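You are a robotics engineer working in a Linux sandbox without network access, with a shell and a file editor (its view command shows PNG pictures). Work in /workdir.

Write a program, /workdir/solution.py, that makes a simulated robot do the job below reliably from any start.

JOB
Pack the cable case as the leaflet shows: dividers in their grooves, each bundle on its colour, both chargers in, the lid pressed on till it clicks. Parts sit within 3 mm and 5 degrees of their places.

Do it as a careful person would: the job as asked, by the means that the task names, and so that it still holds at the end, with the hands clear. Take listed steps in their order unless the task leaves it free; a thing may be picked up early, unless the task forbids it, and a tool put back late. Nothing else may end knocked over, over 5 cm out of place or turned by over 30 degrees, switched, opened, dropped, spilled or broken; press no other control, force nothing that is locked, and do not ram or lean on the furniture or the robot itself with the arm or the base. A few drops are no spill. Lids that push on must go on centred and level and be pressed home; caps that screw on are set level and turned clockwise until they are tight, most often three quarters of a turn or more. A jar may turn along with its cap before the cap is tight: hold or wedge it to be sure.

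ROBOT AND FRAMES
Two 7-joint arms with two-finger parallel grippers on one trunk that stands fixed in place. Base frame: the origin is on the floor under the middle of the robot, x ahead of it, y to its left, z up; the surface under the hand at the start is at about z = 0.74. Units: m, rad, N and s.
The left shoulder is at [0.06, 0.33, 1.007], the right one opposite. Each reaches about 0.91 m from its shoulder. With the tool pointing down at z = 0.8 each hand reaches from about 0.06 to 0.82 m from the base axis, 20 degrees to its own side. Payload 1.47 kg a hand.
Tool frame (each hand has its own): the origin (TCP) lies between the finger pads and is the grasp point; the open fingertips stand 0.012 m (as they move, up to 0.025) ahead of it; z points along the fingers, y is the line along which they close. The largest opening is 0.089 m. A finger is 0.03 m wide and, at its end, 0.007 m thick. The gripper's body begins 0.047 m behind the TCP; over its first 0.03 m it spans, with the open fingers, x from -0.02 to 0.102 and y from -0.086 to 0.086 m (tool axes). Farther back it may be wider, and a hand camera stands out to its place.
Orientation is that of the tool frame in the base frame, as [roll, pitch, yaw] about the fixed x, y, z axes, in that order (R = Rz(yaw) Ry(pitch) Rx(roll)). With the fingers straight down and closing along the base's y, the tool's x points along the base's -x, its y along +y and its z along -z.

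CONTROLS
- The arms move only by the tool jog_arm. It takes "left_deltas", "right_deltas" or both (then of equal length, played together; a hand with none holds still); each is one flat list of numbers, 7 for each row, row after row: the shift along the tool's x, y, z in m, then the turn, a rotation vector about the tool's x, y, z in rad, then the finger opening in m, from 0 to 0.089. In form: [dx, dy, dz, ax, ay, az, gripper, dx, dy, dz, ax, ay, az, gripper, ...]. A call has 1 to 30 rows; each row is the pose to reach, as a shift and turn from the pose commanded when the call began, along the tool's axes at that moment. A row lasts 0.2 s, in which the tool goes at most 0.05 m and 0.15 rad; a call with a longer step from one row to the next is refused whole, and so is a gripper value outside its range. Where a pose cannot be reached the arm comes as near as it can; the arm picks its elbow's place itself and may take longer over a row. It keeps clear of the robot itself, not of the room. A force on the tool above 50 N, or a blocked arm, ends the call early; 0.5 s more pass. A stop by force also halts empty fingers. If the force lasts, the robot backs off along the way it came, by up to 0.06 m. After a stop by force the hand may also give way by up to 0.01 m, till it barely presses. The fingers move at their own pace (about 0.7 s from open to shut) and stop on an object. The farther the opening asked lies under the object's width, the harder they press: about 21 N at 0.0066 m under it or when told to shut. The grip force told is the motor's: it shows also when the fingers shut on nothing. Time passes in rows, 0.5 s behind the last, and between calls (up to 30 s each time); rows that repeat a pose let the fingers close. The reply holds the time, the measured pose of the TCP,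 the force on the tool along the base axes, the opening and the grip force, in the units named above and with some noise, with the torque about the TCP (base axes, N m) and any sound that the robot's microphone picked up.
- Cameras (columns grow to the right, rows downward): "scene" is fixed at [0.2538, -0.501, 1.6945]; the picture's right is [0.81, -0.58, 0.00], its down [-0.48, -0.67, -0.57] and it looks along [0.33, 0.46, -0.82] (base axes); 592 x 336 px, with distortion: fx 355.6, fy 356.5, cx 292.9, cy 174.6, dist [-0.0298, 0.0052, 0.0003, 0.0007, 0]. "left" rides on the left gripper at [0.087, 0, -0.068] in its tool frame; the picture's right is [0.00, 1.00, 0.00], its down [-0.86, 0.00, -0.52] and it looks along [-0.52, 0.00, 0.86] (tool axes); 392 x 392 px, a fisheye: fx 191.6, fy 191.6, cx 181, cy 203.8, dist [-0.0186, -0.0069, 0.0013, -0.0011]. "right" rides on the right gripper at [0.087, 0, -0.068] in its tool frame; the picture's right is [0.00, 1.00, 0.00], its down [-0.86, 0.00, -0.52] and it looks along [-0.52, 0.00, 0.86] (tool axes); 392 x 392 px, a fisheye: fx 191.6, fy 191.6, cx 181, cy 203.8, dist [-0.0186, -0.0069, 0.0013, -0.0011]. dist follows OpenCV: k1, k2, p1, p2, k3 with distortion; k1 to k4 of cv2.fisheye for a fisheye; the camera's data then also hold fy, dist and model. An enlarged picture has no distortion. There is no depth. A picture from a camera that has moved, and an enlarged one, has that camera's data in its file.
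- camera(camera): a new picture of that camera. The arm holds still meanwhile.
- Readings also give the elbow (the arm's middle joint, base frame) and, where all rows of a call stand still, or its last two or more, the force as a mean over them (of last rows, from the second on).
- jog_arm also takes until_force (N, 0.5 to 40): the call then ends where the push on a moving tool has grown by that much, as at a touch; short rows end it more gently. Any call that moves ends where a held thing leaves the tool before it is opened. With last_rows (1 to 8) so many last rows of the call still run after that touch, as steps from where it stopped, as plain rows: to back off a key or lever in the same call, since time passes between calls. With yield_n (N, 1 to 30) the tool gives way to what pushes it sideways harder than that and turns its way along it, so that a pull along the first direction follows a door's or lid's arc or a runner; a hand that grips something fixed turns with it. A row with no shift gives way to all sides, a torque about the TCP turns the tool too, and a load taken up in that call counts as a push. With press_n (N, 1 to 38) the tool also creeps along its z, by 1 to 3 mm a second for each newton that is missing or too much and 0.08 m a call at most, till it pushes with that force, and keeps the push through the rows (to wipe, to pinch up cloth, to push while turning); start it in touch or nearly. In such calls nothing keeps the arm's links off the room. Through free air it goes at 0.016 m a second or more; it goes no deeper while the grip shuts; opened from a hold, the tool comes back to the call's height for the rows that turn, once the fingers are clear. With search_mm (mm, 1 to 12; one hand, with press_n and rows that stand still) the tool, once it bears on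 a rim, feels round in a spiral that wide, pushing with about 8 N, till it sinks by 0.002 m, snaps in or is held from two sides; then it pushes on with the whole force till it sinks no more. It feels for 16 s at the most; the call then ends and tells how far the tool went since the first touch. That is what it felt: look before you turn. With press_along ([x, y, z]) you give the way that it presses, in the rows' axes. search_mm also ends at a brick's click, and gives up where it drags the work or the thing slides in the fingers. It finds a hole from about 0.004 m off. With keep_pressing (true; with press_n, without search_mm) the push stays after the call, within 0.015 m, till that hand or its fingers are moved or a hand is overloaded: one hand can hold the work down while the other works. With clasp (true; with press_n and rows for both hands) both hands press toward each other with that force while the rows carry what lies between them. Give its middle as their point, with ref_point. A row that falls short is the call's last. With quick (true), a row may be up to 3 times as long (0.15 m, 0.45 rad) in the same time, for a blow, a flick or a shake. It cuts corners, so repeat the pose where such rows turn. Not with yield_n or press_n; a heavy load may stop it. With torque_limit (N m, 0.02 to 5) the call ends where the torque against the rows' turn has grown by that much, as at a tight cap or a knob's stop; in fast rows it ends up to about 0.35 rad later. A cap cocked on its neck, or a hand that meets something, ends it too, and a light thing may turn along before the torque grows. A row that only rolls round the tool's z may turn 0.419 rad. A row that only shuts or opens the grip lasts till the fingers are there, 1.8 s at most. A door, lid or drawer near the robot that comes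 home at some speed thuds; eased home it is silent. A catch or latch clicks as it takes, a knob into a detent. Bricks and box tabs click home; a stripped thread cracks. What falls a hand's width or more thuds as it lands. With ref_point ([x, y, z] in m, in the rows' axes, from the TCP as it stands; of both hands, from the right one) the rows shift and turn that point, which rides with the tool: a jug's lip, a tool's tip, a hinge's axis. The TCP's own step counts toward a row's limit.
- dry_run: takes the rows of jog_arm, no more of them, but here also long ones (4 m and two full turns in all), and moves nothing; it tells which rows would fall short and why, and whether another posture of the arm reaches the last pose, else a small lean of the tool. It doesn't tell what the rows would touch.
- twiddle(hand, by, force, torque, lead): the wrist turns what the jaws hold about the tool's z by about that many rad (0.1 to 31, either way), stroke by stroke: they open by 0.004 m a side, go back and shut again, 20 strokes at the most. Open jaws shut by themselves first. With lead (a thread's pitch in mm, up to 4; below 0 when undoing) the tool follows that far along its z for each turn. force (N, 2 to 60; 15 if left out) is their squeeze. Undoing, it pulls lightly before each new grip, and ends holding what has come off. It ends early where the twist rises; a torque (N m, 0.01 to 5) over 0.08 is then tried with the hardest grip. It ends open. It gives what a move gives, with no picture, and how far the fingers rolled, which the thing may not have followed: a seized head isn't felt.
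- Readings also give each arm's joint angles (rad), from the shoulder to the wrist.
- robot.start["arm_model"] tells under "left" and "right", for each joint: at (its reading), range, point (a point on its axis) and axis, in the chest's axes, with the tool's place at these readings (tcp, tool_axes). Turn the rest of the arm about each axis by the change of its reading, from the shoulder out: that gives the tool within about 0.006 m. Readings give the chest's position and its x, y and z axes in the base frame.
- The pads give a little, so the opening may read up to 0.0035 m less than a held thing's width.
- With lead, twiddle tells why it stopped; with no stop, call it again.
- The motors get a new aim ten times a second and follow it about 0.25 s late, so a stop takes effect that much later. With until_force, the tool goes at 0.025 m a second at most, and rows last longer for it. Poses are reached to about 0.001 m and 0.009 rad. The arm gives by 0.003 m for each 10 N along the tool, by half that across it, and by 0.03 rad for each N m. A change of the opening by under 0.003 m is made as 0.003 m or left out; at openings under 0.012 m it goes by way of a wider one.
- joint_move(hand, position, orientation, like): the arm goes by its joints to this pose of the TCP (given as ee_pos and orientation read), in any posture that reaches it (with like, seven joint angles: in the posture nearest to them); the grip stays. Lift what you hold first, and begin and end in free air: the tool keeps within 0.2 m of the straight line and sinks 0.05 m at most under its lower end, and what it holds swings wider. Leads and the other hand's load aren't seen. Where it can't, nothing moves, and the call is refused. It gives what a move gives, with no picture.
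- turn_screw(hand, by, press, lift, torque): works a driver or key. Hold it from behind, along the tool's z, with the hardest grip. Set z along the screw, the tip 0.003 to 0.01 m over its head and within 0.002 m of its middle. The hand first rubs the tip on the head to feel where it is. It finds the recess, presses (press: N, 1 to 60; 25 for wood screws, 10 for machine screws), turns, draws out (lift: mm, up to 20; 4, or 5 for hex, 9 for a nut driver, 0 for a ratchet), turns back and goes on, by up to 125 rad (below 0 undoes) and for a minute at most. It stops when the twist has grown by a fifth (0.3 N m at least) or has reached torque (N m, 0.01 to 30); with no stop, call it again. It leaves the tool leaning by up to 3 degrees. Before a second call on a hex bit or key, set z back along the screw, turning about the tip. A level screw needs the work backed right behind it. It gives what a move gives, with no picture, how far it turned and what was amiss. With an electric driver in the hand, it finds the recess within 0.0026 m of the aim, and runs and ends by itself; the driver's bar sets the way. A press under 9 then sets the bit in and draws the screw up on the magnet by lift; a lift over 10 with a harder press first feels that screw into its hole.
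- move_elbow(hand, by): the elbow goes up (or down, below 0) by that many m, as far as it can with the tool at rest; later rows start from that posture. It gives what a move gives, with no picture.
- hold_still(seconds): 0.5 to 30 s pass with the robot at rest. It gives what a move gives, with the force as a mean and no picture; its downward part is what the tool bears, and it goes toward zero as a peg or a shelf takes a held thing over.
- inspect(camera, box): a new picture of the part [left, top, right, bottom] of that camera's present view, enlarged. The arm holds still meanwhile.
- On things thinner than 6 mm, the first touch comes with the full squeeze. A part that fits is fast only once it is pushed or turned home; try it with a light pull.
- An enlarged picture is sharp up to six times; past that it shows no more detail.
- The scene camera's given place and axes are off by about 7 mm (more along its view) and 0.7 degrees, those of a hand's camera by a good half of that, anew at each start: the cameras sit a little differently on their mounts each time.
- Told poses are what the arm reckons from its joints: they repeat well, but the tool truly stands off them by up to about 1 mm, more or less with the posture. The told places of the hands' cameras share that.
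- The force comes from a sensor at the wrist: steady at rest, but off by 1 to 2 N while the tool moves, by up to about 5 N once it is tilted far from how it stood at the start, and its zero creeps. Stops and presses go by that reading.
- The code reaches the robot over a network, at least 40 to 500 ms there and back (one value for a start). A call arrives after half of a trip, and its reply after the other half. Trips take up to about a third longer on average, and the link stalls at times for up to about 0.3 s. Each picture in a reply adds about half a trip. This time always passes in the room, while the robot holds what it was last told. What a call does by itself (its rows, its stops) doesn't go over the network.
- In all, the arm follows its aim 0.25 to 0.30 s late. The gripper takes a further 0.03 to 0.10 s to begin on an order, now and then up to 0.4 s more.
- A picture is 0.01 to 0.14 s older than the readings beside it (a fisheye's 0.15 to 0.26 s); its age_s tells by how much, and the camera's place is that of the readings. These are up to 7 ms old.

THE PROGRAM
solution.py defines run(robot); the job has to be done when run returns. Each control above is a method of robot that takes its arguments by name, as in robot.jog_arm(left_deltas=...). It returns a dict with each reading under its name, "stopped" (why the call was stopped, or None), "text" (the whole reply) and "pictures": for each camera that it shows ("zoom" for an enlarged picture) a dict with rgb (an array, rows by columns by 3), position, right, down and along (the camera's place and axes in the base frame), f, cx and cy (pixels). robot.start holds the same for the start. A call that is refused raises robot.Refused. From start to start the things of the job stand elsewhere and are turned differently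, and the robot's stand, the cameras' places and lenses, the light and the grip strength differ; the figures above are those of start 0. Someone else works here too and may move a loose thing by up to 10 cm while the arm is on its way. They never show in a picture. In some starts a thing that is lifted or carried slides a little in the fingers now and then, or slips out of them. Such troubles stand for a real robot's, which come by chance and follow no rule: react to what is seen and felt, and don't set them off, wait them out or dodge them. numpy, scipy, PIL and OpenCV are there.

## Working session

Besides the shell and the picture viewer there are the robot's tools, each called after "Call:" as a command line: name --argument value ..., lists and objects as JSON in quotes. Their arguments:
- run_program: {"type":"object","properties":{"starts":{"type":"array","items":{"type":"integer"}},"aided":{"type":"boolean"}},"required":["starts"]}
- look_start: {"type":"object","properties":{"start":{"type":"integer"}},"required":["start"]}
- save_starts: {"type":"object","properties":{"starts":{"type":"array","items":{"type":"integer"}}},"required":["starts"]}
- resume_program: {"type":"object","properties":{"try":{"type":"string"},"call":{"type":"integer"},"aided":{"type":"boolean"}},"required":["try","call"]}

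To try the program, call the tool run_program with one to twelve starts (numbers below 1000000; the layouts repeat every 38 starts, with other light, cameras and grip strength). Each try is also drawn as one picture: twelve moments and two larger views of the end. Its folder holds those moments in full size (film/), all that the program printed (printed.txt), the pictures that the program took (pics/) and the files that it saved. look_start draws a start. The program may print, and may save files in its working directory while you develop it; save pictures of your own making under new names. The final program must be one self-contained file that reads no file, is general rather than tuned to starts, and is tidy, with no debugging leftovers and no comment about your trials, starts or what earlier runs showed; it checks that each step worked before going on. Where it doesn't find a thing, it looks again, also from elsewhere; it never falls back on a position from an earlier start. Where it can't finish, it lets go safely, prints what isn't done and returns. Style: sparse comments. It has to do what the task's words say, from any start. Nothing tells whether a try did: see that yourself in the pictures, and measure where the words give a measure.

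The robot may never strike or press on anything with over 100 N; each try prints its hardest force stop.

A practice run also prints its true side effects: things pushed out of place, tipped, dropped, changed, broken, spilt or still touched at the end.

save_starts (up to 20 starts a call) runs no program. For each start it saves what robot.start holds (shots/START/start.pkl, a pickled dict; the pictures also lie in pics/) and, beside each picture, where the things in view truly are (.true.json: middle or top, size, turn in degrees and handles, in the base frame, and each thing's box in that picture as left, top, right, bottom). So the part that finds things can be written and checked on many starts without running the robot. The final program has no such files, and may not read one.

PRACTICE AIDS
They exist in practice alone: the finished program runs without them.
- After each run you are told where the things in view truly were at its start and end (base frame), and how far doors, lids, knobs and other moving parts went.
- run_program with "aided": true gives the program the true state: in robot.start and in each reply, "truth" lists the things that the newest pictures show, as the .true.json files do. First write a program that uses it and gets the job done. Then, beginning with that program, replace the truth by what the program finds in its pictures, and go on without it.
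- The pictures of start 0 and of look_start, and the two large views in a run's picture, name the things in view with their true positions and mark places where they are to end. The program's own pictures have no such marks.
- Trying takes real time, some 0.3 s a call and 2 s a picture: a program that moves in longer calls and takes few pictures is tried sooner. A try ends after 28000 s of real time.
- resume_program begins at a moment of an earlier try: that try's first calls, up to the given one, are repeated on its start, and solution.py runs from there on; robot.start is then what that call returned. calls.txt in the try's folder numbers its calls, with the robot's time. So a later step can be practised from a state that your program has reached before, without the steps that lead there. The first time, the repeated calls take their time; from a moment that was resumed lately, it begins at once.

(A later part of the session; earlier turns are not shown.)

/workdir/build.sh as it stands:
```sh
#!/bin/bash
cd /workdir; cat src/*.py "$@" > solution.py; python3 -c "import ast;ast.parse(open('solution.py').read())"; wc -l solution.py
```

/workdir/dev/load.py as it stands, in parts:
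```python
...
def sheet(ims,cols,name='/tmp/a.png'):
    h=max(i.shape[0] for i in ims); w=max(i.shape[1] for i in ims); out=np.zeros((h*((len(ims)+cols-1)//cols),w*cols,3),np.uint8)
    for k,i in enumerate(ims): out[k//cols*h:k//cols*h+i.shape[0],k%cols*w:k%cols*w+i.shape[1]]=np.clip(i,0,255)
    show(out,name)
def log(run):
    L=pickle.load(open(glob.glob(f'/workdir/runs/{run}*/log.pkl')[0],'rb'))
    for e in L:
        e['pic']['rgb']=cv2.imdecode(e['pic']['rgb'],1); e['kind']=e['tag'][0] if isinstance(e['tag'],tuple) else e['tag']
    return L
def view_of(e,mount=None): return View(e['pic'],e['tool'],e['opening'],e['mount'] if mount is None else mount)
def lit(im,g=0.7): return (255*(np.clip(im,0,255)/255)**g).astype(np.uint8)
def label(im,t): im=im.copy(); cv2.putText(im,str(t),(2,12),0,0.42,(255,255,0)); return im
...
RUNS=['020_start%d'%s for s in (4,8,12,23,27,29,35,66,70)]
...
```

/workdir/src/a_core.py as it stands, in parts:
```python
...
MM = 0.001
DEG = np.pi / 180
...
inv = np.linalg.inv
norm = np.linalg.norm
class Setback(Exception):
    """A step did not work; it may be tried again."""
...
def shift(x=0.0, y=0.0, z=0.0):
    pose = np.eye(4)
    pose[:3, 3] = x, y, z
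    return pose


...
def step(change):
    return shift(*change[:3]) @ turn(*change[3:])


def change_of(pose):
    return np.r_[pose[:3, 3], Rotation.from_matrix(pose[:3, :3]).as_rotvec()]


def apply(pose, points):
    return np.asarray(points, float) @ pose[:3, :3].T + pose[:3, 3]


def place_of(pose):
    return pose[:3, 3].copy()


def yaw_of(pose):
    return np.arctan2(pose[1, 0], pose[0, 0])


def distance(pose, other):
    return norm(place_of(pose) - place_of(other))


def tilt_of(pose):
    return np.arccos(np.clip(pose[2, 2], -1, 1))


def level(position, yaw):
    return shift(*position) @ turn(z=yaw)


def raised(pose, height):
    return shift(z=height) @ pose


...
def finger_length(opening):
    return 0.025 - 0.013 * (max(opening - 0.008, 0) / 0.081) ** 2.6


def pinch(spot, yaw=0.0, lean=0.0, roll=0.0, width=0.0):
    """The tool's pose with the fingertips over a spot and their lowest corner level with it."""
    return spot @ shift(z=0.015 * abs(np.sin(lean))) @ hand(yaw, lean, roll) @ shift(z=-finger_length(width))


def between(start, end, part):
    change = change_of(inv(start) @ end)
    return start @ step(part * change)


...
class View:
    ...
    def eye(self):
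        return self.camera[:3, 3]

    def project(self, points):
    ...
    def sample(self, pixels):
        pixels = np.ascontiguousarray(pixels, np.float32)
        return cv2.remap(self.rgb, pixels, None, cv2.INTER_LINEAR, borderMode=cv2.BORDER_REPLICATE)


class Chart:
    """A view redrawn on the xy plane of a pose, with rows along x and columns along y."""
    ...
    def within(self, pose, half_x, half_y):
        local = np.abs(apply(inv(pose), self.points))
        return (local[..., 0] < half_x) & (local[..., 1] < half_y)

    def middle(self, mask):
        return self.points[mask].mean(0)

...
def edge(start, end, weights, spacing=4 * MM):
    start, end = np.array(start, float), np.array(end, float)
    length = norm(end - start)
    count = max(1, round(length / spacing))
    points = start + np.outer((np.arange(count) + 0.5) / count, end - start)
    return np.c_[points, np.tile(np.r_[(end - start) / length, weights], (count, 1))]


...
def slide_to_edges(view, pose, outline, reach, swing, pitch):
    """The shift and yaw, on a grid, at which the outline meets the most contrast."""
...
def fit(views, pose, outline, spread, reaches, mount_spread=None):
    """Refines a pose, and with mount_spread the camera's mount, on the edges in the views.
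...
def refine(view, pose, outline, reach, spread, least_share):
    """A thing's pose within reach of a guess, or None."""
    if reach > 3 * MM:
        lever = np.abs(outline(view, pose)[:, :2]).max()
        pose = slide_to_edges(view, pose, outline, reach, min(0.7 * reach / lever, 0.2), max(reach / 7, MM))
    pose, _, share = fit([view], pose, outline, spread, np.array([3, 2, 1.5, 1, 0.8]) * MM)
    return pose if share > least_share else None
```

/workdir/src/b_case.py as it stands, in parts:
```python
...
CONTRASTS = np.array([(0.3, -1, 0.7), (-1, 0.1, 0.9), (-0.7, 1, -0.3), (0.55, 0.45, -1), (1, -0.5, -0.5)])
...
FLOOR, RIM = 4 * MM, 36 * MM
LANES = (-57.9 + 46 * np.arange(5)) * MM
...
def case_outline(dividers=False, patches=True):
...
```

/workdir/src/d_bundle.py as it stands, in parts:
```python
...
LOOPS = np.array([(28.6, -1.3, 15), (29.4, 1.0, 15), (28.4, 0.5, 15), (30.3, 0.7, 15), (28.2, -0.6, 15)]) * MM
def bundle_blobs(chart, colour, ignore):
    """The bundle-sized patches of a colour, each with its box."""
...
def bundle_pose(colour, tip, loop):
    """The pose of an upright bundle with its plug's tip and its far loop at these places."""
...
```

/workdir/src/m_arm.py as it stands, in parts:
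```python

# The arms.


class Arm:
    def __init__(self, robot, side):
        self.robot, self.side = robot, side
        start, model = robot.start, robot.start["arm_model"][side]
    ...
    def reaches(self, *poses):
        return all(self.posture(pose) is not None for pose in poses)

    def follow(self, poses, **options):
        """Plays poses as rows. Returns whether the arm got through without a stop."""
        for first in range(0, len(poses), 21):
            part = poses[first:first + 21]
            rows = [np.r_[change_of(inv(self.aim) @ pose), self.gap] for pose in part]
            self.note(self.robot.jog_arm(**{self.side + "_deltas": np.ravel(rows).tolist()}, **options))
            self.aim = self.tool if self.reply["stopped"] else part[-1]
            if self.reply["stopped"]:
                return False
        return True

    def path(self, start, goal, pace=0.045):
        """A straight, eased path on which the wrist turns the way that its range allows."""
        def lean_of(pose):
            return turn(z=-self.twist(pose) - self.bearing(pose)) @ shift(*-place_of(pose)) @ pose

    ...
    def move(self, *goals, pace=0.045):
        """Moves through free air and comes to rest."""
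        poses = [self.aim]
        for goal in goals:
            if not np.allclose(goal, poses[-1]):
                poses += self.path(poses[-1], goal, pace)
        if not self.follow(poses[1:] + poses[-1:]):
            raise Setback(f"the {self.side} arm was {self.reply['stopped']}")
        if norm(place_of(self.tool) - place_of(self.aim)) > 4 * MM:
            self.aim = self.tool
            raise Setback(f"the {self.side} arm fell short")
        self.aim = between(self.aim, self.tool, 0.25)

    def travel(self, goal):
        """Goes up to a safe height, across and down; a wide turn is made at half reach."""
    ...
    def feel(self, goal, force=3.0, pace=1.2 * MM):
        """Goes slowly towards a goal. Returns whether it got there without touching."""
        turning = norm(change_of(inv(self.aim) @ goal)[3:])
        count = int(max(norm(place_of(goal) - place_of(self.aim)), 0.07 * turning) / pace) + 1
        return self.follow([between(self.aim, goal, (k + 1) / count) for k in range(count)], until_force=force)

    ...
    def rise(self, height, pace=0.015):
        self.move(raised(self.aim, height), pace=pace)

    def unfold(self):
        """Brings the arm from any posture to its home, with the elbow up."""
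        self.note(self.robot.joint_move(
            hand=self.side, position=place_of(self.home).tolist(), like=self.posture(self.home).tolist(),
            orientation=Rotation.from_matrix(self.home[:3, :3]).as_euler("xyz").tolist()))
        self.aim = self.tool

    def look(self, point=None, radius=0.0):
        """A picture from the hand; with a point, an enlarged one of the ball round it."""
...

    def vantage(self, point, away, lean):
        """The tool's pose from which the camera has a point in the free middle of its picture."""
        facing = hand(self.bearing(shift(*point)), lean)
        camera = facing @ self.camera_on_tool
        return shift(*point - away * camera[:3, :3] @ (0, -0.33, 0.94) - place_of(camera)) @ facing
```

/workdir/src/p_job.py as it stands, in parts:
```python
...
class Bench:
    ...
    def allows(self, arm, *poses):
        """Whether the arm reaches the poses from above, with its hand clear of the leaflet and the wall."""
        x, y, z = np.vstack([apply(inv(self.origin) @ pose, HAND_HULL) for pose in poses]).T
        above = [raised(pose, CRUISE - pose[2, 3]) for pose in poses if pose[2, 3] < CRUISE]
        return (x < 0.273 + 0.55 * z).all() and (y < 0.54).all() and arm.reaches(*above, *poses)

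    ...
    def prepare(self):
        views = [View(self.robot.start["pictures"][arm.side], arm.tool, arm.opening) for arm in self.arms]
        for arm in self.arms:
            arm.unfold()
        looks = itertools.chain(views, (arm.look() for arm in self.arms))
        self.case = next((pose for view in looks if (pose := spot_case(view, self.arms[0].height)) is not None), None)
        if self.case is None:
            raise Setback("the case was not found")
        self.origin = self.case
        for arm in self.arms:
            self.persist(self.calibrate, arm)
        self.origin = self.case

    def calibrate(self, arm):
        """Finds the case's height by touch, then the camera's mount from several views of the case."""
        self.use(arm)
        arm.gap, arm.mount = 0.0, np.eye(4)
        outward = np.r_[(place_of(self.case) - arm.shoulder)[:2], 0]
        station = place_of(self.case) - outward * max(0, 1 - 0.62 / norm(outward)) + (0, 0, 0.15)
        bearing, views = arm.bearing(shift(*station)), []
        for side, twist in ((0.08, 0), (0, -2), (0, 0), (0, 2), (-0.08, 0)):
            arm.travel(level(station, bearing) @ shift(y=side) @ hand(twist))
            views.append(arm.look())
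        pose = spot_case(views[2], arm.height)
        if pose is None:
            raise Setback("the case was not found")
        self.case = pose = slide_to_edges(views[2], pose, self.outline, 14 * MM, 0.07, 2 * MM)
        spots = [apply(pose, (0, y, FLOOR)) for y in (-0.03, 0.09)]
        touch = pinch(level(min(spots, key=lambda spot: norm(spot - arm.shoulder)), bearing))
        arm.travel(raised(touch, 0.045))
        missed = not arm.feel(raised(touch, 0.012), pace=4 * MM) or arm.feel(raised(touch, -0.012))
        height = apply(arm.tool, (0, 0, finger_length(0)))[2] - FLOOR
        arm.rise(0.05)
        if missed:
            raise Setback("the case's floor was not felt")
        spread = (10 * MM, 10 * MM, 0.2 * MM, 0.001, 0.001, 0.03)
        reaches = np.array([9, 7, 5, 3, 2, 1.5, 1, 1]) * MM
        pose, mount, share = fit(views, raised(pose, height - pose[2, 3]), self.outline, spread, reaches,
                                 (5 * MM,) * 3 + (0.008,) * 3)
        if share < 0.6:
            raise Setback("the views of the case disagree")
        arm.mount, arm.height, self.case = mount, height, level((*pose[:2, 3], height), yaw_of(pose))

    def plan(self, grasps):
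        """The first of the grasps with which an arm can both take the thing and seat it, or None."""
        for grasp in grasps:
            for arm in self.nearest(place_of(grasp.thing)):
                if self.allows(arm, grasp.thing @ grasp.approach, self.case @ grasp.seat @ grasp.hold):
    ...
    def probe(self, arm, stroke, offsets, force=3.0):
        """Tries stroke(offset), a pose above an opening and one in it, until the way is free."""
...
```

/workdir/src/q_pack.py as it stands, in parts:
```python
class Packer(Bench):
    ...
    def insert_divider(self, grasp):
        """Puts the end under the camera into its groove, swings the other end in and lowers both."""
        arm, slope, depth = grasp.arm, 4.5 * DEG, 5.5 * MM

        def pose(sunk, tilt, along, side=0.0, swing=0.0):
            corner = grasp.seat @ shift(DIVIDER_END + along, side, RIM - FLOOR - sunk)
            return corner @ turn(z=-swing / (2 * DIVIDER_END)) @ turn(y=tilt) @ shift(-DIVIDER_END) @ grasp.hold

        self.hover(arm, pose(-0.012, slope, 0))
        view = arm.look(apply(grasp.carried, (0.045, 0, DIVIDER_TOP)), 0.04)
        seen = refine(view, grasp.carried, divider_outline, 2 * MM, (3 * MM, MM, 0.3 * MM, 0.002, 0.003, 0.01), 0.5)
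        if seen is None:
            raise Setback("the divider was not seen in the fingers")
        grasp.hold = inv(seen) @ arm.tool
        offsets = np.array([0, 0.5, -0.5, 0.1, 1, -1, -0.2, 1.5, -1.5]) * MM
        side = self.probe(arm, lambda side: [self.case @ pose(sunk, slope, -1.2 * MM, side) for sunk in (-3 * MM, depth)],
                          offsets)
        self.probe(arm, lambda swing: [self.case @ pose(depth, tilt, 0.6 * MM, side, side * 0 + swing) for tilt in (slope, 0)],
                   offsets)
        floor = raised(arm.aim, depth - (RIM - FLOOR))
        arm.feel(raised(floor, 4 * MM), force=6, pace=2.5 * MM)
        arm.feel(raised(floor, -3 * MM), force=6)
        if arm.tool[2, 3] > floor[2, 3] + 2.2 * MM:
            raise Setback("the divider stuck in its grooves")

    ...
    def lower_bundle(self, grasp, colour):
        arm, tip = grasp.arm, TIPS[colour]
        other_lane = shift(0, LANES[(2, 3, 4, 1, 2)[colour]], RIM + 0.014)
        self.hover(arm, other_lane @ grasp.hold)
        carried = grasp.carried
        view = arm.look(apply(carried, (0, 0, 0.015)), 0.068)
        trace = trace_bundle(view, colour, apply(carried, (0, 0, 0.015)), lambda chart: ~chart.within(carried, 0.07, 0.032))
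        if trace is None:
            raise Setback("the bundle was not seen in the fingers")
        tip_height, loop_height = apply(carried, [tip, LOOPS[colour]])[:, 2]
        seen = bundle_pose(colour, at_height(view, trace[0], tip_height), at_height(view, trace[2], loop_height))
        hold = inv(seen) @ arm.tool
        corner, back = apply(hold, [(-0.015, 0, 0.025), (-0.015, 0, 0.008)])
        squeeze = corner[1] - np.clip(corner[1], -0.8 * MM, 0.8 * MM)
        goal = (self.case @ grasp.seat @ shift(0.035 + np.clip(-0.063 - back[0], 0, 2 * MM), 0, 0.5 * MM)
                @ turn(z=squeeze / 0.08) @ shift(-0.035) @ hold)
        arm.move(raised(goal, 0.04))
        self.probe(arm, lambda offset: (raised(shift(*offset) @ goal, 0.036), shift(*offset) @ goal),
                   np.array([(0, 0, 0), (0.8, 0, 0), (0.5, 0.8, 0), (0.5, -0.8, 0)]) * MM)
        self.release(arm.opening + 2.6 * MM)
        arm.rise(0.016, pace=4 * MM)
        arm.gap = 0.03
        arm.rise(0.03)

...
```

View /tmp/a.png

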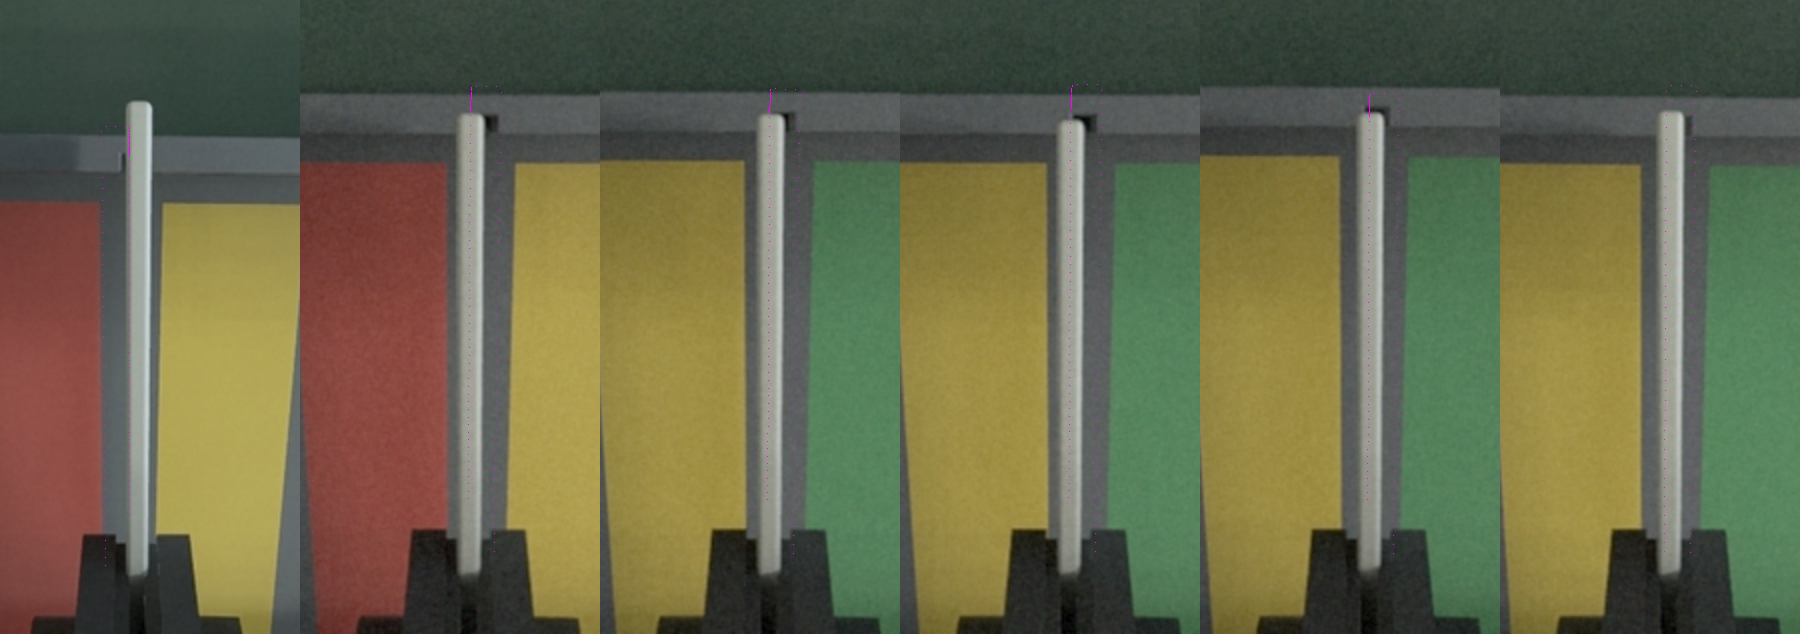

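```bash
cd /workdir && cat > /tmp/v.py <<'E'
exec(open('/workdir/dev/load.py').read())
ims=[]
for r in ('021_start6','021_start0','021_start5','021_start14','020_start4','020_start8','020_start12','020_start23'):
    L=log(r)
    for side in ('left','right'):
        cal=[e for e in L if e['side']==side and 'calibrate' in e['stack']]
        later=[e for e in L if e['side']==side and 'calibrate' not in e['stack'] and not np.allclose(e['mount'],np.eye(4))]
        if not later: continue
        m=later[0]['mount']; print(r,side,change_of(m)*1000)
        e=cal[2]; v=view_of(e,m); v.centre=v.centre+0.5
        P=apply(e['tool'],[(0.015,y,0.025) for y in np.linspace(-0.007,0.007,8)]+[(0.015,0,z) for z in np.linspace(0,0.025,8)])
        k=6; im=cv2.resize(lit(e['pic']['rgb'],0.5),None,fx=k,fy=k,interpolation=cv2.INTER_CUBIC); uv=v.project(P)
        for u in uv: cv2.circle(im,tuple(int(round((a+.5)*k-.5)) for a in u),2,(255,0,255),-1)
        c=(uv[:8].mean(0)*k).astype(int); ims.append(label(im[c[1]-60:c[1]+220,c[0]-140:c[0]+140],r+side))
sheet(ims,5)
E
python3 /tmp/v.py
```

```text
021_start6 right [ 0.01  2.46  2.97 -1.47 12.5  -2.32]
021_start0 right [ 0.06  2.03 -5.95  0.06 -1.71 -3.83]
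021_start5 left [-0.8  -3.49 -6.13  4.6  -1.71 -3.32]
021_start5 right [ 3.2   0.43  5.82  1.56 -2.   -2.95]
021_start14 left [-3.09  3.81 -7.7   1.89  2.39 11.84]
021_start14 right [ 0.91 -0.71 -1.5   2.75 -9.83 -1.91]
020_start4 left [ 3.25 -1.36 -9.   -0.49  7.14  5.4 ]
020_start4 right [ 1.69  2.97  4.15  1.49 -2.33  5.21]
020_start8 left [ 5.83  0.39  2.11 -1.68  3.05  1.77]
020_start8 right [ 0.19 -2.76  2.3  -0.25 -7.45 -7.67]
020_start12 left [-0.69  0.92  0.69  5.14  5.68 -5.03]
020_start12 right [ 3.96  2.56 -1.57  1.02 -9.23  2.1 ]
020_start23 left [-1.28 -1.52  7.4  -0.25  1.12 12.14]
020_start23 right [-0.89 -1.81  0.95  1.42  1.21  5.48]
```

View /tmp/a.png

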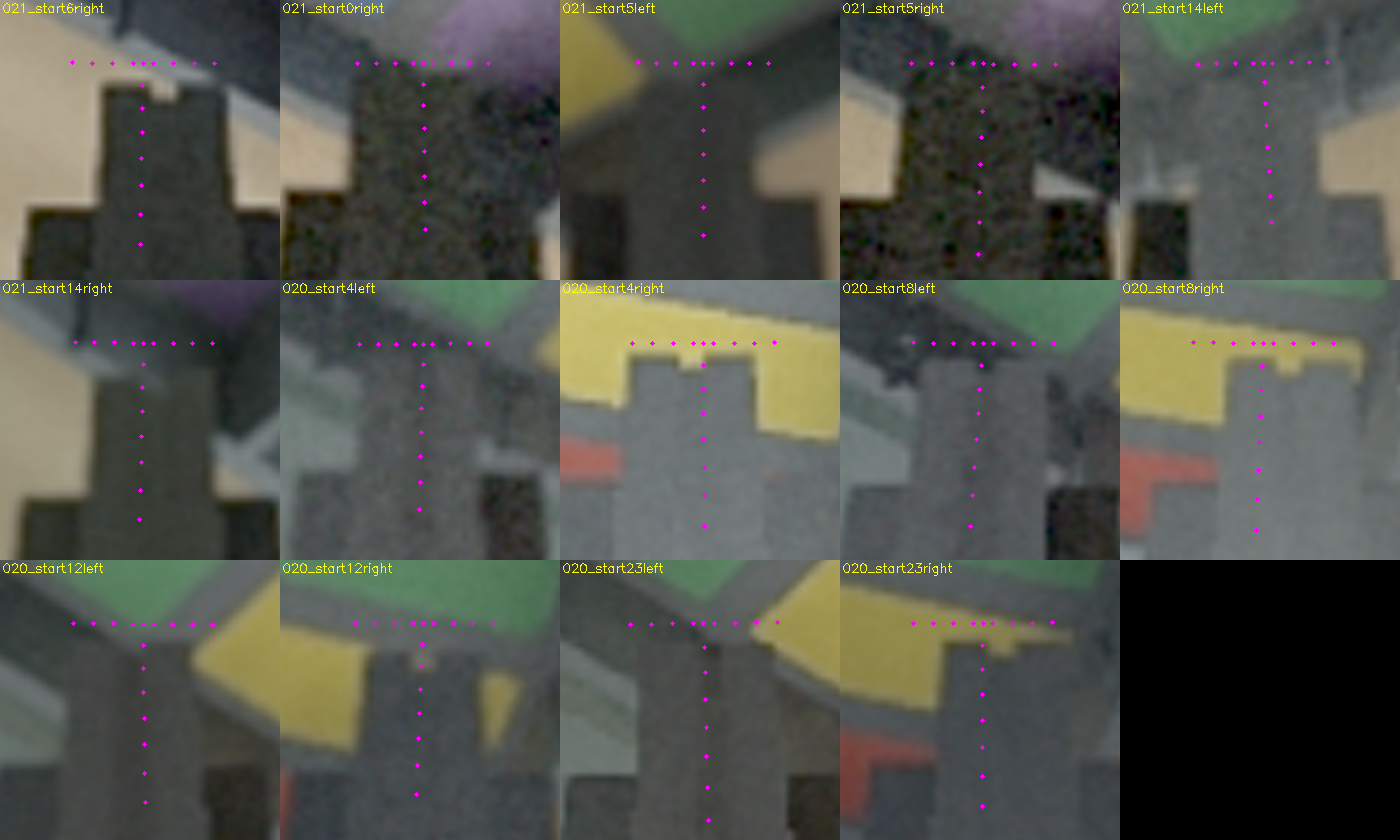

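```bash
cd /workdir && cat > /tmp/v.py <<'E'
exec(open('/workdir/dev/load.py').read())
from concurrent.futures import ProcessPoolExecutor
W=np.array([-1.,-0.2,0.6])
def P(y,z): return (0.015,y*MM,z*MM)
FING=np.vstack([edge(P(6.3,17),P(6.3,24.5),W,1*MM),edge(P(6,25),P(1.8,25),W,.7*MM),edge(P(-1.8,25),P(-6,25),W,.7*MM),edge(P(-6.3,24.5),P(-6.3,17),W,1*MM)])
def fing(v,tool):
    t=v.tool; v.tool=None; o=lambda v,p:FING
    p=slide_to_edges(v,tool,o,6*MM,0,0.5*MM)
    p,_,sh=fit([v],p,o,(3*MM,3*MM,0,0,0,0),np.array([1.5,1,.8])*MM); v.tool=t
    c=np.mean([v.sample(v.project(apply(p,[[(0.015,y,z) for y in (-.009,.009) for z in (.02,.023,.027)]+[(0.015,y,.028) for y in (-.004,.004)]])))[0].min(0)@(1,0,0)])
    return change_of(inv(tool)@p)[:2]*1000,sh,c
def job(r):
    L=log(r); out=[]
    for side in ('left','right'):
        cal=[e for e in L if e['side']==side and 'calibrate' in e['stack']][-5:]
        later=[e for e in L if e['side']==side and 'calibrate' not in e['stack'] and not np.allclose(e['mount'],np.eye(4))]
        if not later: continue
        h=later[0]['height']; closed=[e for e in later if e['opening']<0.001 and e['pic'].get('model')=='fisheye']+cal
        best=max(closed,key=lambda e:fing(view_of(e,later[0]['mount']),e['tool'])[2])
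        s=f'{r[:11]:12} {side:5}'
        for spread in ((10*MM,10*MM,0.2*MM,0.001,0.001,0.03),(10*MM,10*MM,0.2*MM,0.01,0.01,0.03)):
          for sel in ([0,1,2,3,4],[1,2,3]):
            vs=[view_of(cal[k],np.eye(4)) for k in sel]; c=later[0]['case']; c=raised(c,h-c[2,3])
            p,m,share=fit(vs,c,case_outline(),spread,np.array([9,7,5,3,2,1.5,1,1])*MM,(5*MM,)*3+(0.008,)*3)
            d,sh,_=fing(view_of(best,m),best['tool'])
            s+=f' | {share:.2f} d{d.round(1)} t{(p[:2,2]*1000).round(0)}'
        out.append(s+f' {sh:.1f}')
    return out
with ProcessPoolExecutor(8) as ex:
    for o in ex.map(job,['021_start6','021_start0','021_start5','021_start14']+RUNS):
        for s in o: print(s)
E
python3 /tmp/v.py; nproc
```

```text
021_start6   right | 0.88 d[-3.   2.3] t[-0. -2.] | 0.90 d[-3.   2.6] t[ 0. -1.] | 0.87 d[-3.1  2.2] t[-1. -5.] | 0.90 d[-3.1  2.5] t[ 0. -4.] 1.0
021_start0   right | 0.84 d[-1.9 -1.1] t[-0. -0.] | 0.88 d[-2.2 -1.1] t[-0.  0.] | 0.82 d[-2.1 -1.1] t[-2. -5.] | 0.86 d[-2.2 -1.9] t[ 1. -4.] 0.7
021_start5   left  | 0.80 d[-2.5 -1.1] t[-0. -1.] | 0.79 d[-2.8 -0. ] t[-0. -1.] | 0.81 d[-2.6  0.5] t[-6. -5.] | 0.78 d[-2.6  0. ] t[-1. -5.] 0.7
021_start5   right | 0.84 d[-1.2 -1.1] t[ 0. -1.] | 0.87 d[-1.3 -1.1] t[ 0. -1.] | 0.84 d[-1.4 -1. ] t[ 1. -4.] | 0.86 d[-1.3 -1. ] t[ 2. -3.] 1.0
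021_start14  left  | 0.83 d[-2.7 -0.7] t[-1. -1.] | 0.86 d[-3.3 -0.6] t[-0. -0.] | 0.82 d[-2.9 -0.4] t[-8. -2.] | 0.86 d[-3.3 -0.6] t[ 0. -1.] 1.0
021_start14  right | 0.78 d[-4.6  0.1] t[-1. -2.] | 0.80 d[-4.6  1.3] t[-0. -1.] | 0.79 d[-4.6  0.7] t[-7. -6.] | 0.81 d[-4.6  0.8] t[-3. -7.] 0.7
020_start4   left  | 0.79 d[-3.6 -0.2] t[-1. -0.] | 0.82 d[-3.9 -0.4] t[-0. -0.] | 0.79 d[-3.7  0. ] t[-6. -1.] | 0.82 d[-3.9 -0.4] t[-1. -1.] 0.7
020_start4   right | 0.86 d[-1.4 -1.2] t[-0. -0.] | 0.90 d[-1.6 -1.3] t[ 0. -0.] | 0.87 d[-1.5 -1.3] t[-3. -2.] | 0.90 d[-1.6 -1.4] t[-0. -0.] 1.0
020_start8   left  | 0.87 d[-1.9 -1.5] t[-1. -0.] | 0.90 d[-2.1 -1.9] t[-0. -0.] | 0.88 d[-2.1 -1.2] t[-8. -1.] | 0.90 d[-2.1 -1.7] t[-5. -0.] 1.0
020_start8   right | 0.88 d[-4.  -0.6] t[-0. -1.] | 0.90 d[-3.8 -0.5] t[-0. -1.] | 0.87 d[-4.  -0.7] t[-3. -2.] | 0.89 d[-3.8 -0.5] t[-1. -2.] 1.0
020_start12  left  | 0.82 d[-2.  -0.3] t[0. 0.] | 0.85 d[-1.8 -0.4] t[-0.  0.] | 0.82 d[-2.  -0.3] t[-1.  1.] | 0.85 d[-1.8 -0.6] t[-2.  1.] 0.7
020_start12  right | 0.81 d[-1.6 -2. ] t[-0. -1.] | 0.85 d[-1.7 -2. ] t[-0. -1.] | 0.81 d[-1.7 -2. ] t[-3. -4.] | 0.82 d[-1.9 -2. ] t[-2. -4.] 0.7
020_start23  left  | 0.86 d[-2.4 -0.7] t[-1. -1.] | 0.89 d[-2.6 -0.9] t[-0. -1.] | 0.86 d[-2.5 -0.6] t[-5. -2.] | 0.89 d[-2.6 -0.8] t[-3. -2.] 1.0
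020_start23  right | 0.84 d[-3.4 -1.3] t[-0. -1.] | 0.86 d[-3.4 -1.2] t[ 0. -0.] | 0.84 d[-3.5 -1.3] t[-1. -3.] | 0.86 d[-3.5 -0.2] t[ 3. -2.] 0.7
020_start27  left  | 0.84 d[-2.2 -0.1] t[-1. -0.] | 0.88 d[-2.3 -0.1] t[-0.  0.] | 0.83 d[-2.2  0.1] t[-6. -1.] | 0.87 d[-2.4  0.1] t[-5. -0.] 1.0
020_start27  right | 0.84 d[-4.7 -0.6] t[-0. -1.] | 0.88 d[-5.  -0.1] t[-0. -0.] | 0.83 d[-4.8 -0.6] t[-1. -4.] | 0.87 d[-5. -0.] t[ 1. -2.] 0.7
020_start29  left  | 0.83 d[-1.8  0.9] t[-1. -0.] | 0.86 d[-1.9  0.6] t[-0. -0.] | 0.84 d[-1.9  1.1] t[-6. -1.] | 0.86 d[-1.9  0.6] t[-3. -1.] 1.0
020_start29  right | 0.83 d[-2.7 -1.1] t[-0. -0.] | 0.86 d[-3.2 -1.6] t[0. 0.] | 0.82 d[-2.6 -1.4] t[-4. -5.] | 0.87 d[-3.1 -1.1] t[ 3. -3.] 1.0
020_start35  left  | 0.84 d[-1.3  0.5] t[-1. -0.] | 0.90 d[-2.1  0.5] t[-0. -0.] | 0.83 d[-1.6  0.8] t[-9. -2.] | 0.89 d[-2.1  0.6] t[-3. -1.] 1.0
020_start35  right | 0.76 d[-1.1  0.5] t[-1. -1.] | 0.82 d[-1.1  0.3] t[-0. -0.] | 0.77 d[-0.9  0.4] t[-8. -4.] | 0.81 d[-0.9 -0.8] t[-8. -3.] 0.7
020_start66  left  | 0.82 d[-2.5 -0.6] t[-0. -0.] | 0.86 d[-2.6 -0.7] t[ 0. -0.] | 0.82 d[-2.6 -0.1] t[-4. -1.] | 0.86 d[-2.6 -0.6] t[ 1. -2.] 1.0
020_start66  right | 0.87 d[-0.3  0.2] t[-0. -1.] | 0.88 d[-0.2  0.3] t[ 0. -0.] | 0.86 d[-0.3  0.2] t[-2. -3.] | 0.88 d[-0.3  0.4] t[ 2. -2.] 1.0
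020_start70  left  | 0.85 d[-2.3  0.2] t[-0.  0.] | 0.87 d[-2.7  0.8] t[-0. -0.] | 0.84 d[-2.4  1.3] t[-5.  0.] | 0.87 d[-2.8  0.8] t[-4. -2.] 0.7
020_start70  right | 0.83 d[-1.3 -1.3] t[-0. -1.] | 0.85 d[-1.5 -1.3] t[-0. -1.] | 0.83 d[-1.7 -1.3] t[-2. -4.] | 0.85 d[-1.6 -1.3] t[-0. -4.] 0.7
2
```

```bash
cd /workdir && python3 - <<'E'
import re
def sub(f,a,b):
    s=open(f).read(); assert s.count(a)==1,(f,a,s.count(a)); open(f,'w').write(s.replace(a,b))
sub('src/m_arm.py','''# The arms.

''','''# The arms.

SCATTER = np.array([0.7 * MM] * 3 + [0.0055] * 3)
FINGERTIPS = np.array([(13.1, 6.3, 17), (13.1, 6.3, 24.5), (13.1, 6, 24.5), (13.1, 1.8, 24.5)]) * MM

''')
sub('src/m_arm.py','''            self.aim = self.tool if self.reply["stopped"] else part[-1]
            if self.reply["stopped"]:
                return False
        return True
''','''            if self.reply["stopped"]:
                line = [between(a, b, k / 8) for a, b in zip([self.aim, *part], part) for k in range(9)]
                on_line = "row's line" in self.reply["stopped"]
                self.aim = min(line, key=lambda pose: distance(pose, self.tool)) if on_line else self.tool
                return False
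            self.aim = part[-1]
        return True
''')
sub('src/m_arm.py','''        self.aim = between(self.aim, self.tool, 0.25)
''','''        error = change_of(inv(self.aim) @ self.tool)
        self.aim = self.aim @ step(error - np.clip(error, -SCATTER, SCATTER))
''')
sub('src/m_arm.py','''.as_euler("xyz").tolist()))
        self.aim = self.tool
''','''.as_euler("xyz").tolist()))
        self.aim = self.home if distance(self.home, self.tool) < 2 * MM else self.tool
''')
sub('src/m_arm.py','''    def vantage(self''','''    def correct_mount(self, offset):
        """Shifts the camera by an offset in the tool's frame."""
        self.mount = inv(self.camera_on_tool) @ shift(*offset) @ self.camera_on_tool @ self.mount

    def fingertip_offset(self, backdrop):
        """Where the shut fingers are seen against a colour, from where they are expected."""
        edges = np.vstack([edge(*half[k:k + 2], -backdrop, 0.6 * MM)
                           for half in (FINGERTIPS, FINGERTIPS[::-1] * (1, -1, 1)) for k in (0, 2)])
        view = self.look(apply(self.tool, FINGERTIPS[2] * (1, 0, 1)), 0.02)
        view.tool = None
        pose = slide_to_edges(view, self.tool, lambda *_: edges, 5 * MM, 0, 0.5 * MM)
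        pose, _, share = fit([view], pose, lambda *_: edges, (3 * MM, 3 * MM, 0, 0, 0, 0), np.array([1.5, 1, 0.8]) * MM)
        if share < 0.7:
            raise Setback("the fingertips were not seen")
        return place_of(inv(self.tool) @ pose)

    def vantage(self''')
sub('src/p_job.py','''        spots = [apply(pose, (0, y, FLOOR)) for y in (-0.03, 0.09)]
        touch = pinch(level(min(spots, key=lambda spot: norm(spot - arm.shoulder)), bearing))
        arm.travel(raised(touch, 0.045))
        missed = not arm.feel(raised(touch, 0.012), pace=4 * MM) or arm.feel(raised(touch, -0.012))
        height = apply(arm.tool, (0, 0, finger_length(0)))[2] - FLOOR
        arm.rise(0.05)
        if missed:
            raise Setback("the case's floor was not felt")
''','''        touches = {colour: pinch(pose @ shift(-0.01, LANES[colour], FLOOR)) for colour in (3, 2, 1, 4)}
        colour = next((colour for colour in touches if self.allows(arm, touches[colour])), 1)
        arm.travel(raised(touches[colour], 0.045))
        if not arm.feel(raised(touches[colour], 0.012), pace=4 * MM) or arm.feel(raised(touches[colour], -0.012)):
            raise Setback("the case's floor was not felt")
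        height = apply(arm.tool, (0, 0, finger_length(0)))[2] - FLOOR
        views.append(arm.look())
        arm.rise(0.03)
''')
sub('src/p_job.py','''        arm.mount, arm.height, self.case = mount, height, level((*pose[:2, 3], height), yaw_of(pose))
''','''        arm.mount, arm.height, self.case = mount, height, level((*pose[:2, 3], height), yaw_of(pose))
        at_touch = fit(views[-1:], self.case, self.outline, (3 * MM,) * 3 + (0.001, 0.001, 0.01), reaches[3:])[0]
        arm.correct_mount((0, 0, at_touch[2, 3] - height))
        d = arm.fingertip_offset(CONTRASTS[colour] + 0.15); print('cal', round(height, 4), round((at_touch[2, 3] - height) * 1000, 1), d * 1000, round(share, 2))
        arm.correct_mount(-d)
''')
sub('src/q_pack.py','''        self.probe(arm, lambda swing: [self.case @ pose(depth, tilt, 0.6 * MM, side, side * 0 + swing) for tilt in (slope, 0)],
                   offsets)
        floor''','''        tilt = 3.3 * DEG
        for attempt, swing in enumerate(np.array([0, 0.9, -0.9, 1.8, -1.8, 0.9, -0.9, 2.7, -2.7]) * MM):
            along = (0.2 + 0.25 * attempt) * MM
            arm.follow([self.case @ pose(depth, tilt, along, side, swing)])
            if arm.feel(self.case @ pose(depth, 0, along, side, swing), force=2.5):
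                self.robot.probes.append('abcdefghi'[attempt])
                break
            tilt = tilt_of(arm.tool @ inv(grasp.hold)) - 0.4 * DEG
        else:
            raise Setback("the divider did not find its second groove")
        floor''')
sub('src/q_pack.py','''refine(view, grasp.carried, divider_outline, 2 * MM, (3 * MM, MM, 0.3 * MM, 0.002, 0.003, 0.01), 0.5)''','''refine(view, grasp.carried, divider_outline, 2 * MM, (3 * MM, MM, 0.3 * MM, 0.002, 0.003, 0.01), 0.45)''')
s=open('src/q_pack.py').read()
a=s.index("        view = arm.look(apply(carried, (0, 0, 0.015)), 0.068)"); b=s.index("        hold = inv(seen) @ arm.tool\n        corner, back")
s=s[:a]+'''        view = arm.look(apply(carried, (0, 0, 0.015)), 0.068)
        chart = Chart(view, carried @ shift(z=0.015), 0.08, 0.04, 0.7 * MM)
        blob, _ = next(bundle_blobs(chart, colour, ~chart.within(carried, 0.075, 0.032)), (None, None))
        if blob is None:
            raise Setback("the bundle was not seen in the fingers")
        loop = chart.middle(blob & (chart.x > 2 * MM))
        seen = bundle_pose(colour, apply(carried, tip), loop)
        seen = shift(*loop - apply(seen, LOOPS[colour])) @ seen
        print('  inhand', change_of(inv(carried) @ seen)[[0, 1, 5]] * 1000)
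'''+s[b:]
open('src/q_pack.py','w').write(s)
E
./build.sh dev/rec.py dev/run.py
```

```text
1379 solution.py
```

Call:
run_program --starts '[0,5,6,14]' --aided true

```text
start 0: the program ran to its end; ended at 464 s after 259 calls; force stops 0; side effects: none; picture: runs/023_start0/film.png
truly, at the start (base frame, m): case divider middle [0.51, -0.29, 0.766], turned -90.0 degrees; case divider middle [0.546, -0.29, 0.766], turned -90.0 degrees; case divider middle [0.582, -0.29, 0.766], turned -90.0 degrees; case divider middle [0.618, -0.29, 0.766], turned -90.0 degrees; cable bundle middle [0.765, 0.31, 0.761], turned -71.0 degrees; cable bundle middle [0.498, 0.37, 0.761], turned -177.0 degrees; cable bundle middle [0.653, 0.344, 0.761], turned 30.0 degrees; cable bundle middle [0.543, 0.261, 0.761], turned 106.0 degrees; cable bundle middle [0.716, 0.202, 0.761], turned 0.0 degrees; travel charger middle [0.458, -0.335, 0.759], turned 158.0 degrees; travel charger middle [0.75, -0.345, 0.759], turned 24.0 degrees; case lid middle [0.718, -0.01, 0.762], turned -90.0 degrees; cable case middle [0.544, -0.01, 0.766], turned -90.0 degrees; green work board middle [0.628, -0.01, 0.75], turned -90.0 degrees; orange t-shirt middle [0.537, -0.535, 0.767], its own corners (two of the hem, then the upper outer ends) [[0.528, -0.574, 0.746], [0.546, -0.588, 0.745], [0.628, -0.542, 0.746], [0.458, -0.631, 0.745]], the middle of its top edge [0.488, -0.531, 0.745], 25% lying open
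truly, at the end (base frame, m): case divider middle [0.487, -0.291, 0.756], turned -90.0 degrees; case divider middle [0.544, 0.095, 0.767], turned 180.0 degrees; case divider middle [0.544, 0.003, 0.767], turned 180.0 degrees; case divider middle [0.544, 0.049, 0.767], turned 180.0 degrees; cable bundle middle [0.765, 0.31, 0.761], turned -71.0 degrees; cable bundle middle [0.498, 0.37, 0.761], turned -177.0 degrees; cable bundle middle [0.653, 0.344, 0.761], turned 30.0 degrees; cable bundle middle [0.543, 0.261, 0.761], turned 107.0 degrees; cable bundle middle [0.716, 0.202, 0.761], turned 0.0 degrees; travel charger middle [0.449, -0.333, 0.757], turned 168.0 degrees; travel charger middle [0.751, -0.345, 0.759], turned 24.0 degrees; case lid middle [0.719, -0.01, 0.762], turned -90.0 degrees; orange t-shirt middle [0.537, -0.535, 0.767], its own corners (two of the hem, then the upper outer ends) [[0.528, -0.574, 0.746], [0.546, -0.588, 0.745], [0.628, -0.542, 0.746], [0.458, -0.631, 0.745]], the middle of its top edge [0.488, -0.531, 0.745], 25% lying open; laundry basket middle [0.55, -0.542, 0.76], turned -90.0 degrees; cable case leaflet middle [0.914, 0.235, 0.873], turned -90.0 degrees
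cal 0.7471 0.8 [1.41 0.29 0.  ] 0.84
cal 0.7476 0.8 [ 1.06 -2.04  0.  ] 0.85
  # slid 54 case divider [-3. -1. -1.] tilt 5 op 0.0028
set_divider: the divider stuck in its grooves
  # slid 86 case divider [-3. -0. -1.] tilt 3 op 0.0028
set_divider: the divider stuck in its grooves
  # slid 154 case divider [-3. -1. -2.] tilt 12 op 0.0028
set_divider: the divider stuck in its grooves
  # slid 169 case divider [-3.  0.  0.] tilt 4 op 0.0028
  # slid 178 case divider [-1. -0.  6.] tilt 0 op 0.014
set_divider: no divider was found
set_divider: no divider was found
set_divider: no divider was found
set_divider: no divider was found
GAVE UP no divider was found
probes 1c1a1b1b1b1a
no case

start 5: the program ran to its end; ended at 409 s after 239 calls; force stops 0; side effects: none; picture: runs/023_start5/film.png
truly, at the start (base frame, m): case divider middle [0.51, -0.29, 0.766], turned -90.0 degrees; case divider middle [0.546, -0.29, 0.766], turned -90.0 degrees; case divider middle [0.582, -0.29, 0.766], turned -90.0 degrees; case divider middle [0.618, -0.29, 0.766], turned -90.0 degrees; cable bundle middle [0.716, 0.271, 0.761], turned 3.0 degrees; cable bundle middle [0.691, 0.384, 0.753], turned -5.0 degrees; cable bundle middle [0.567, 0.34, 0.761], turned 125.0 degrees; cable bundle middle [0.561, 0.225, 0.761], turned -5.0 degrees; cable bundle middle [0.716, 0.202, 0.761], turned 0.0 degrees; travel charger middle [0.7, -0.231, 0.759], turned 83.0 degrees; travel charger middle [0.715, -0.335, 0.759], turned -85.0 degrees; case lid middle [0.718, -0.01, 0.762], turned -90.0 degrees; cable case middle [0.544, -0.01, 0.766], turned -90.0 degrees; green work board middle [0.628, -0.01, 0.75], turned -90.0 degrees; orange t-shirt middle [0.537, -0.535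, 0.767], its own corners (two of the hem, then the upper outer ends) [[0.528, -0.574, 0.746], [0.546, -0.588, 0.745], [0.628, -0.542, 0.746], [0.458, -0.631, 0.745]], the middle of its top edge [0.488, -0.531, 0.745], 25% lying open
truly, at the end (base frame, m): case divider middle [0.55, 0.097, 0.767], turned 179.0 degrees; case divider middle [0.55, 0.051, 0.767], turned 179.0 degrees; case divider middle [0.549, 0.005, 0.767], turned 179.0 degrees; case divider middle [0.549, -0.041, 0.767], turned 179.0 degrees; cable bundle middle [0.716, 0.271, 0.761], turned 3.0 degrees; cable bundle middle [0.551, 0.074, 0.765], turned 1.0 degrees; cable bundle middle [0.548, 0.027, 0.765], turned 0.0 degrees; cable bundle middle [0.549, -0.017, 0.765], turned 0.0 degrees; cable bundle middle [0.548, -0.062, 0.765], turned -2.0 degrees; travel charger middle [0.701, -0.231, 0.759], turned 83.0 degrees; travel charger middle [0.716, -0.335, 0.759], turned -85.0 degrees; case lid middle [0.719, -0.01, 0.762], turned -90.0 degrees; cable case leaflet middle [0.914, 0.235, 0.873], turned -90.0 degrees; orange t-shirt middle [0.537, -0.535, 0.767], its own corners (two of the hem, then the upper outer ends) [[0.528, -0.574, 0.746], [0.546, -0.588, 0.745], [0.628, -0.542, 0.746], [0.458, -0.631, 0.745]], the middle of its top edge [0.488, -0.531, 0.745], 25% lying open; green work board middle [0.629, -0.01, 0.75], turned -90.0 degrees; laundry basket middle [0.55, -0.542, 0.76], turned -90.0 degrees
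cal 0.7471 0.4 [ 0.97 -0.3   0.  ] 0.77
cal 0.7474 0.2 [ 1.05 -1.36  0.  ] 0.86
  inhand [-0.19  0.16  1.73]
  inhand [-0.59 -0.11 -4.14]
  inhand [-0.46 -0.44 -9.12]
  inhand [-1.19 -0.23 -5.37]
  # 220 stopped in row 4 (left hand): the arm was blocked (forearm on something outside); the comm
lay_bundle: the left arm was stopped in row 4 (left hand): the arm was blocked (forearm on something outside); the commanded pose is now the measured one
  # 227 stopped in row 5 (left hand): the arm was blocked (forearm on something outside); the comm
lay_bundle: the left arm was stopped in row 5 (left hand): the arm was blocked (forearm on something outside); the commanded pose is now the measured one
  # 234 stopped in row 5 (left hand): the arm was blocked (forearm on something outside); the comm
lay_bundle: the left arm was stopped in row 5 (left hand): the arm was blocked (forearm on something outside); the commanded pose is now the measured one
  # 237 stopped in row 2 (left hand): the arm was blocked; the commanded pose is now the measured 
lay_bundle: the left arm was stopped in row 2 (left hand): the arm was blocked; the commanded pose is now the measured one
GAVE UP the left arm was stopped in row 2 (left hand): the arm was blocked; the commanded pose is now the measured one
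probes 1a1a1a1b1111
no case

start 6: the program ran to its end; ended at 214 s after 95 calls; force stops 0; side effects: ld basket was pushed out of place; am leaflet was pushed out of place; cc divider is still touched; picture: runs/023_start6/film.png
truly, at the start (base frame, m): case divider middle [0.56, -0.24, 0.766], turned -90.0 degrees; case divider middle [0.596, -0.24, 0.766], turned -90.0 degrees; case divider middle [0.632, -0.24, 0.766], turned -90.0 degrees; case divider middle [0.668, -0.24, 0.766], turned -90.0 degrees; cable bundle middle [0.766, 0.321, 0.761], turned 3.0 degrees; cable bundle middle [0.784, 0.395, 0.761], turned -149.0 degrees; cable bundle middle [0.678, 0.428, 0.757], turned -83.0 degrees; cable bundle middle [0.634, 0.269, 0.761], turned -88.0 degrees; cable bundle middle [0.766, 0.252, 0.761], turned 0.0 degrees; travel charger middle [0.736, -0.171, 0.759], turned 84.0 degrees; travel charger middle [0.809, -0.276, 0.759], turned 0.0 degrees; case lid middle [0.768, 0.04, 0.762], turned -90.0 degrees; cable case middle [0.595, 0.04, 0.766], turned -90.0 degrees; orange t-shirt middle [0.587, -0.485, 0.767], its own corners (two of the hem, then the upper outer ends) [[0.578, -0.524, 0.746], [0.596, -0.538, 0.745], [0.678, -0.492, 0.746], [0.508, -0.581, 0.745]], the middle of its top edge [0.538, -0.481, 0.745], 25% lying open; laundry basket middle [0.6, -0.492, 0.76], turned -90.0 degrees
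truly, at the end (base frame, m): case divider middle [0.555, -0.238, 0.801], turned -91.0 degrees; case divider middle [0.782, -0.376, 0.767], turned -72.0 degrees; case divider middle [0.816, -0.36, 0.771], turned -87.0 degrees; case divider middle [0.847, -0.34, 0.766], turned -76.0 degrees; cable bundle middle [0.799, 0.251, 0.761], turned 17.0 degrees; cable bundle middle [0.8, 0.329, 0.761], turned -135.0 degrees; cable bundle middle [0.689, 0.34, 0.757], turned -70.0 degrees; cable bundle middle [0.684, 0.171, 0.761], turned -74.0 degrees; cable bundle middle [0.816, 0.185, 0.761], turned 15.0 degrees; travel charger middle [0.888, -0.234, 0.759], turned 99.0 degrees; travel charger middle [0.984, -0.317, 0.759], turned 14.0 degrees; case lid middle [0.87, -0.021, 0.762], turned -76.0 degrees; cable case middle [0.657, -0.24, 0.778], turned -1.0 degrees; green work board middle [0.783, -0.043, 0.75], turned -76.0 degrees; orange t-shirt middle [0.613, -0.567, 0.767], its own corners (two of the hem, then the upper outer ends) [[0.6, -0.605, 0.746], [0.616, -0.622, 0.745], [0.704, -0.584, 0.746], [0.524, -0.654, 0.745]], the middle of its top edge [0.566, -0.558, 0.745], 25% lying open; laundry basket middle [0.625, -0.576, 0.76], turned -96.0 degrees
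cal 0.7473 0.8 [ 0.4  -0.66  0.  ] 0.78
cal 0.7473 0.4 [2.13 1.98 0.  ] 0.87
set_divider: it did not go in
set_divider: the divider stuck in its grooves
GAVE UP the right arm fell short
probes 1a
1: div(0,-1,34,0,t7)!!

start 14: the program ran to its end; ended at 220 s after 115 calls; force stops 0; side effects: none; picture: runs/023_start14/film.png
truly, at the start (base frame, m): case divider middle [0.51, -0.19, 0.766], turned -90.0 degrees; case divider middle [0.546, -0.19, 0.766], turned -90.0 degrees; case divider middle [0.582, -0.19, 0.766], turned -90.0 degrees; case divider middle [0.618, -0.19, 0.766], turned -90.0 degrees; cable bundle middle [0.716, 0.371, 0.761], turned 3.0 degrees; cable bundle middle [0.668, 0.44, 0.761], turned 7.0 degrees; cable bundle middle [0.538, 0.414, 0.761], turned -14.0 degrees; cable bundle middle [0.555, 0.293, 0.761], turned -169.0 degrees; cable bundle middle [0.716, 0.302, 0.761], turned 0.0 degrees; travel charger middle [0.756, -0.114, 0.759], turned 53.0 degrees; travel charger middle [0.775, -0.232, 0.759], turned -175.0 degrees; case lid middle [0.718, 0.09, 0.762], turned -90.0 degrees; cable case middle [0.545, 0.09, 0.766], turned -90.0 degrees; green work board middle [0.628, 0.09, 0.75], turned -90.0 degrees; orange t-shirt middle [0.537, -0.435, 0.767], its own corners (two of the hem, then the upper outer ends) [[0.528, -0.474, 0.746], [0.546, -0.488, 0.745], [0.628, -0.442, 0.746], [0.458, -0.531, 0.745]], the middle of its top edge [0.488, -0.431, 0.745], 25% lying open; laundry basket middle [0.55, -0.442, 0.76], turned -90.0 degrees
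truly, at the end (base frame, m): case divider middle [0.55, 0.193, 0.767], turned 180.0 degrees; case divider middle [0.55, 0.147, 0.767], turned 180.0 degrees; case divider middle [0.58, -0.19, 0.767], turned -90.0 degrees; case divider middle [0.617, -0.19, 0.766], turned -90.0 degrees; cable bundle middle [0.715, 0.371, 0.761], turned 3.0 degrees; cable bundle middle [0.668, 0.44, 0.761], turned 7.0 degrees; cable bundle middle [0.538, 0.414, 0.761], turned -14.0 degrees; cable bundle middle [0.555, 0.293, 0.761], turned -169.0 degrees; cable bundle middle [0.715, 0.302, 0.761], turned 0.0 degrees; travel charger middle [0.755, -0.114, 0.759], turned 53.0 degrees; travel charger middle [0.774, -0.232, 0.759], turned -175.0 degrees; case lid middle [0.717, 0.09, 0.762], turned -90.0 degrees; orange t-shirt middle [0.537, -0.435, 0.767], its own corners (two of the hem, then the upper outer ends) [[0.528, -0.474, 0.746], [0.546, -0.488, 0.745], [0.628, -0.442, 0.746], [0.458, -0.531, 0.745]], the middle of its top edge [0.488, -0.431, 0.745], 25% lying open; laundry basket middle [0.55, -0.442, 0.76], turned -90.0 degrees; blue flannel middle [0.757, -0.39, 0.762], its own corners [[0.772, -0.42, 0.743], [0.748, -0.505, 0.752], [0.817, -0.452, 0.743], [0.736, -0.297, 0.745]], 26% lying open; cable case middle [0.548, 0.09, 0.766], turned -91.0 degrees
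cal 0.747 0.3 [ 0.74 -0.72  0.  ] 0.83
cal 0.7473 0.0 [-1.1  1.7  0. ] 0.76
set_divider: it is no longer where it was
set_divider: it is no longer where it was
set_divider: it is no longer where it was
set_divider: it is no longer where it was
GAVE UP it is no longer where it was
probes 1c3a
2: div(0,0,0,1,t0) div(1,0,0,1,t0)
```

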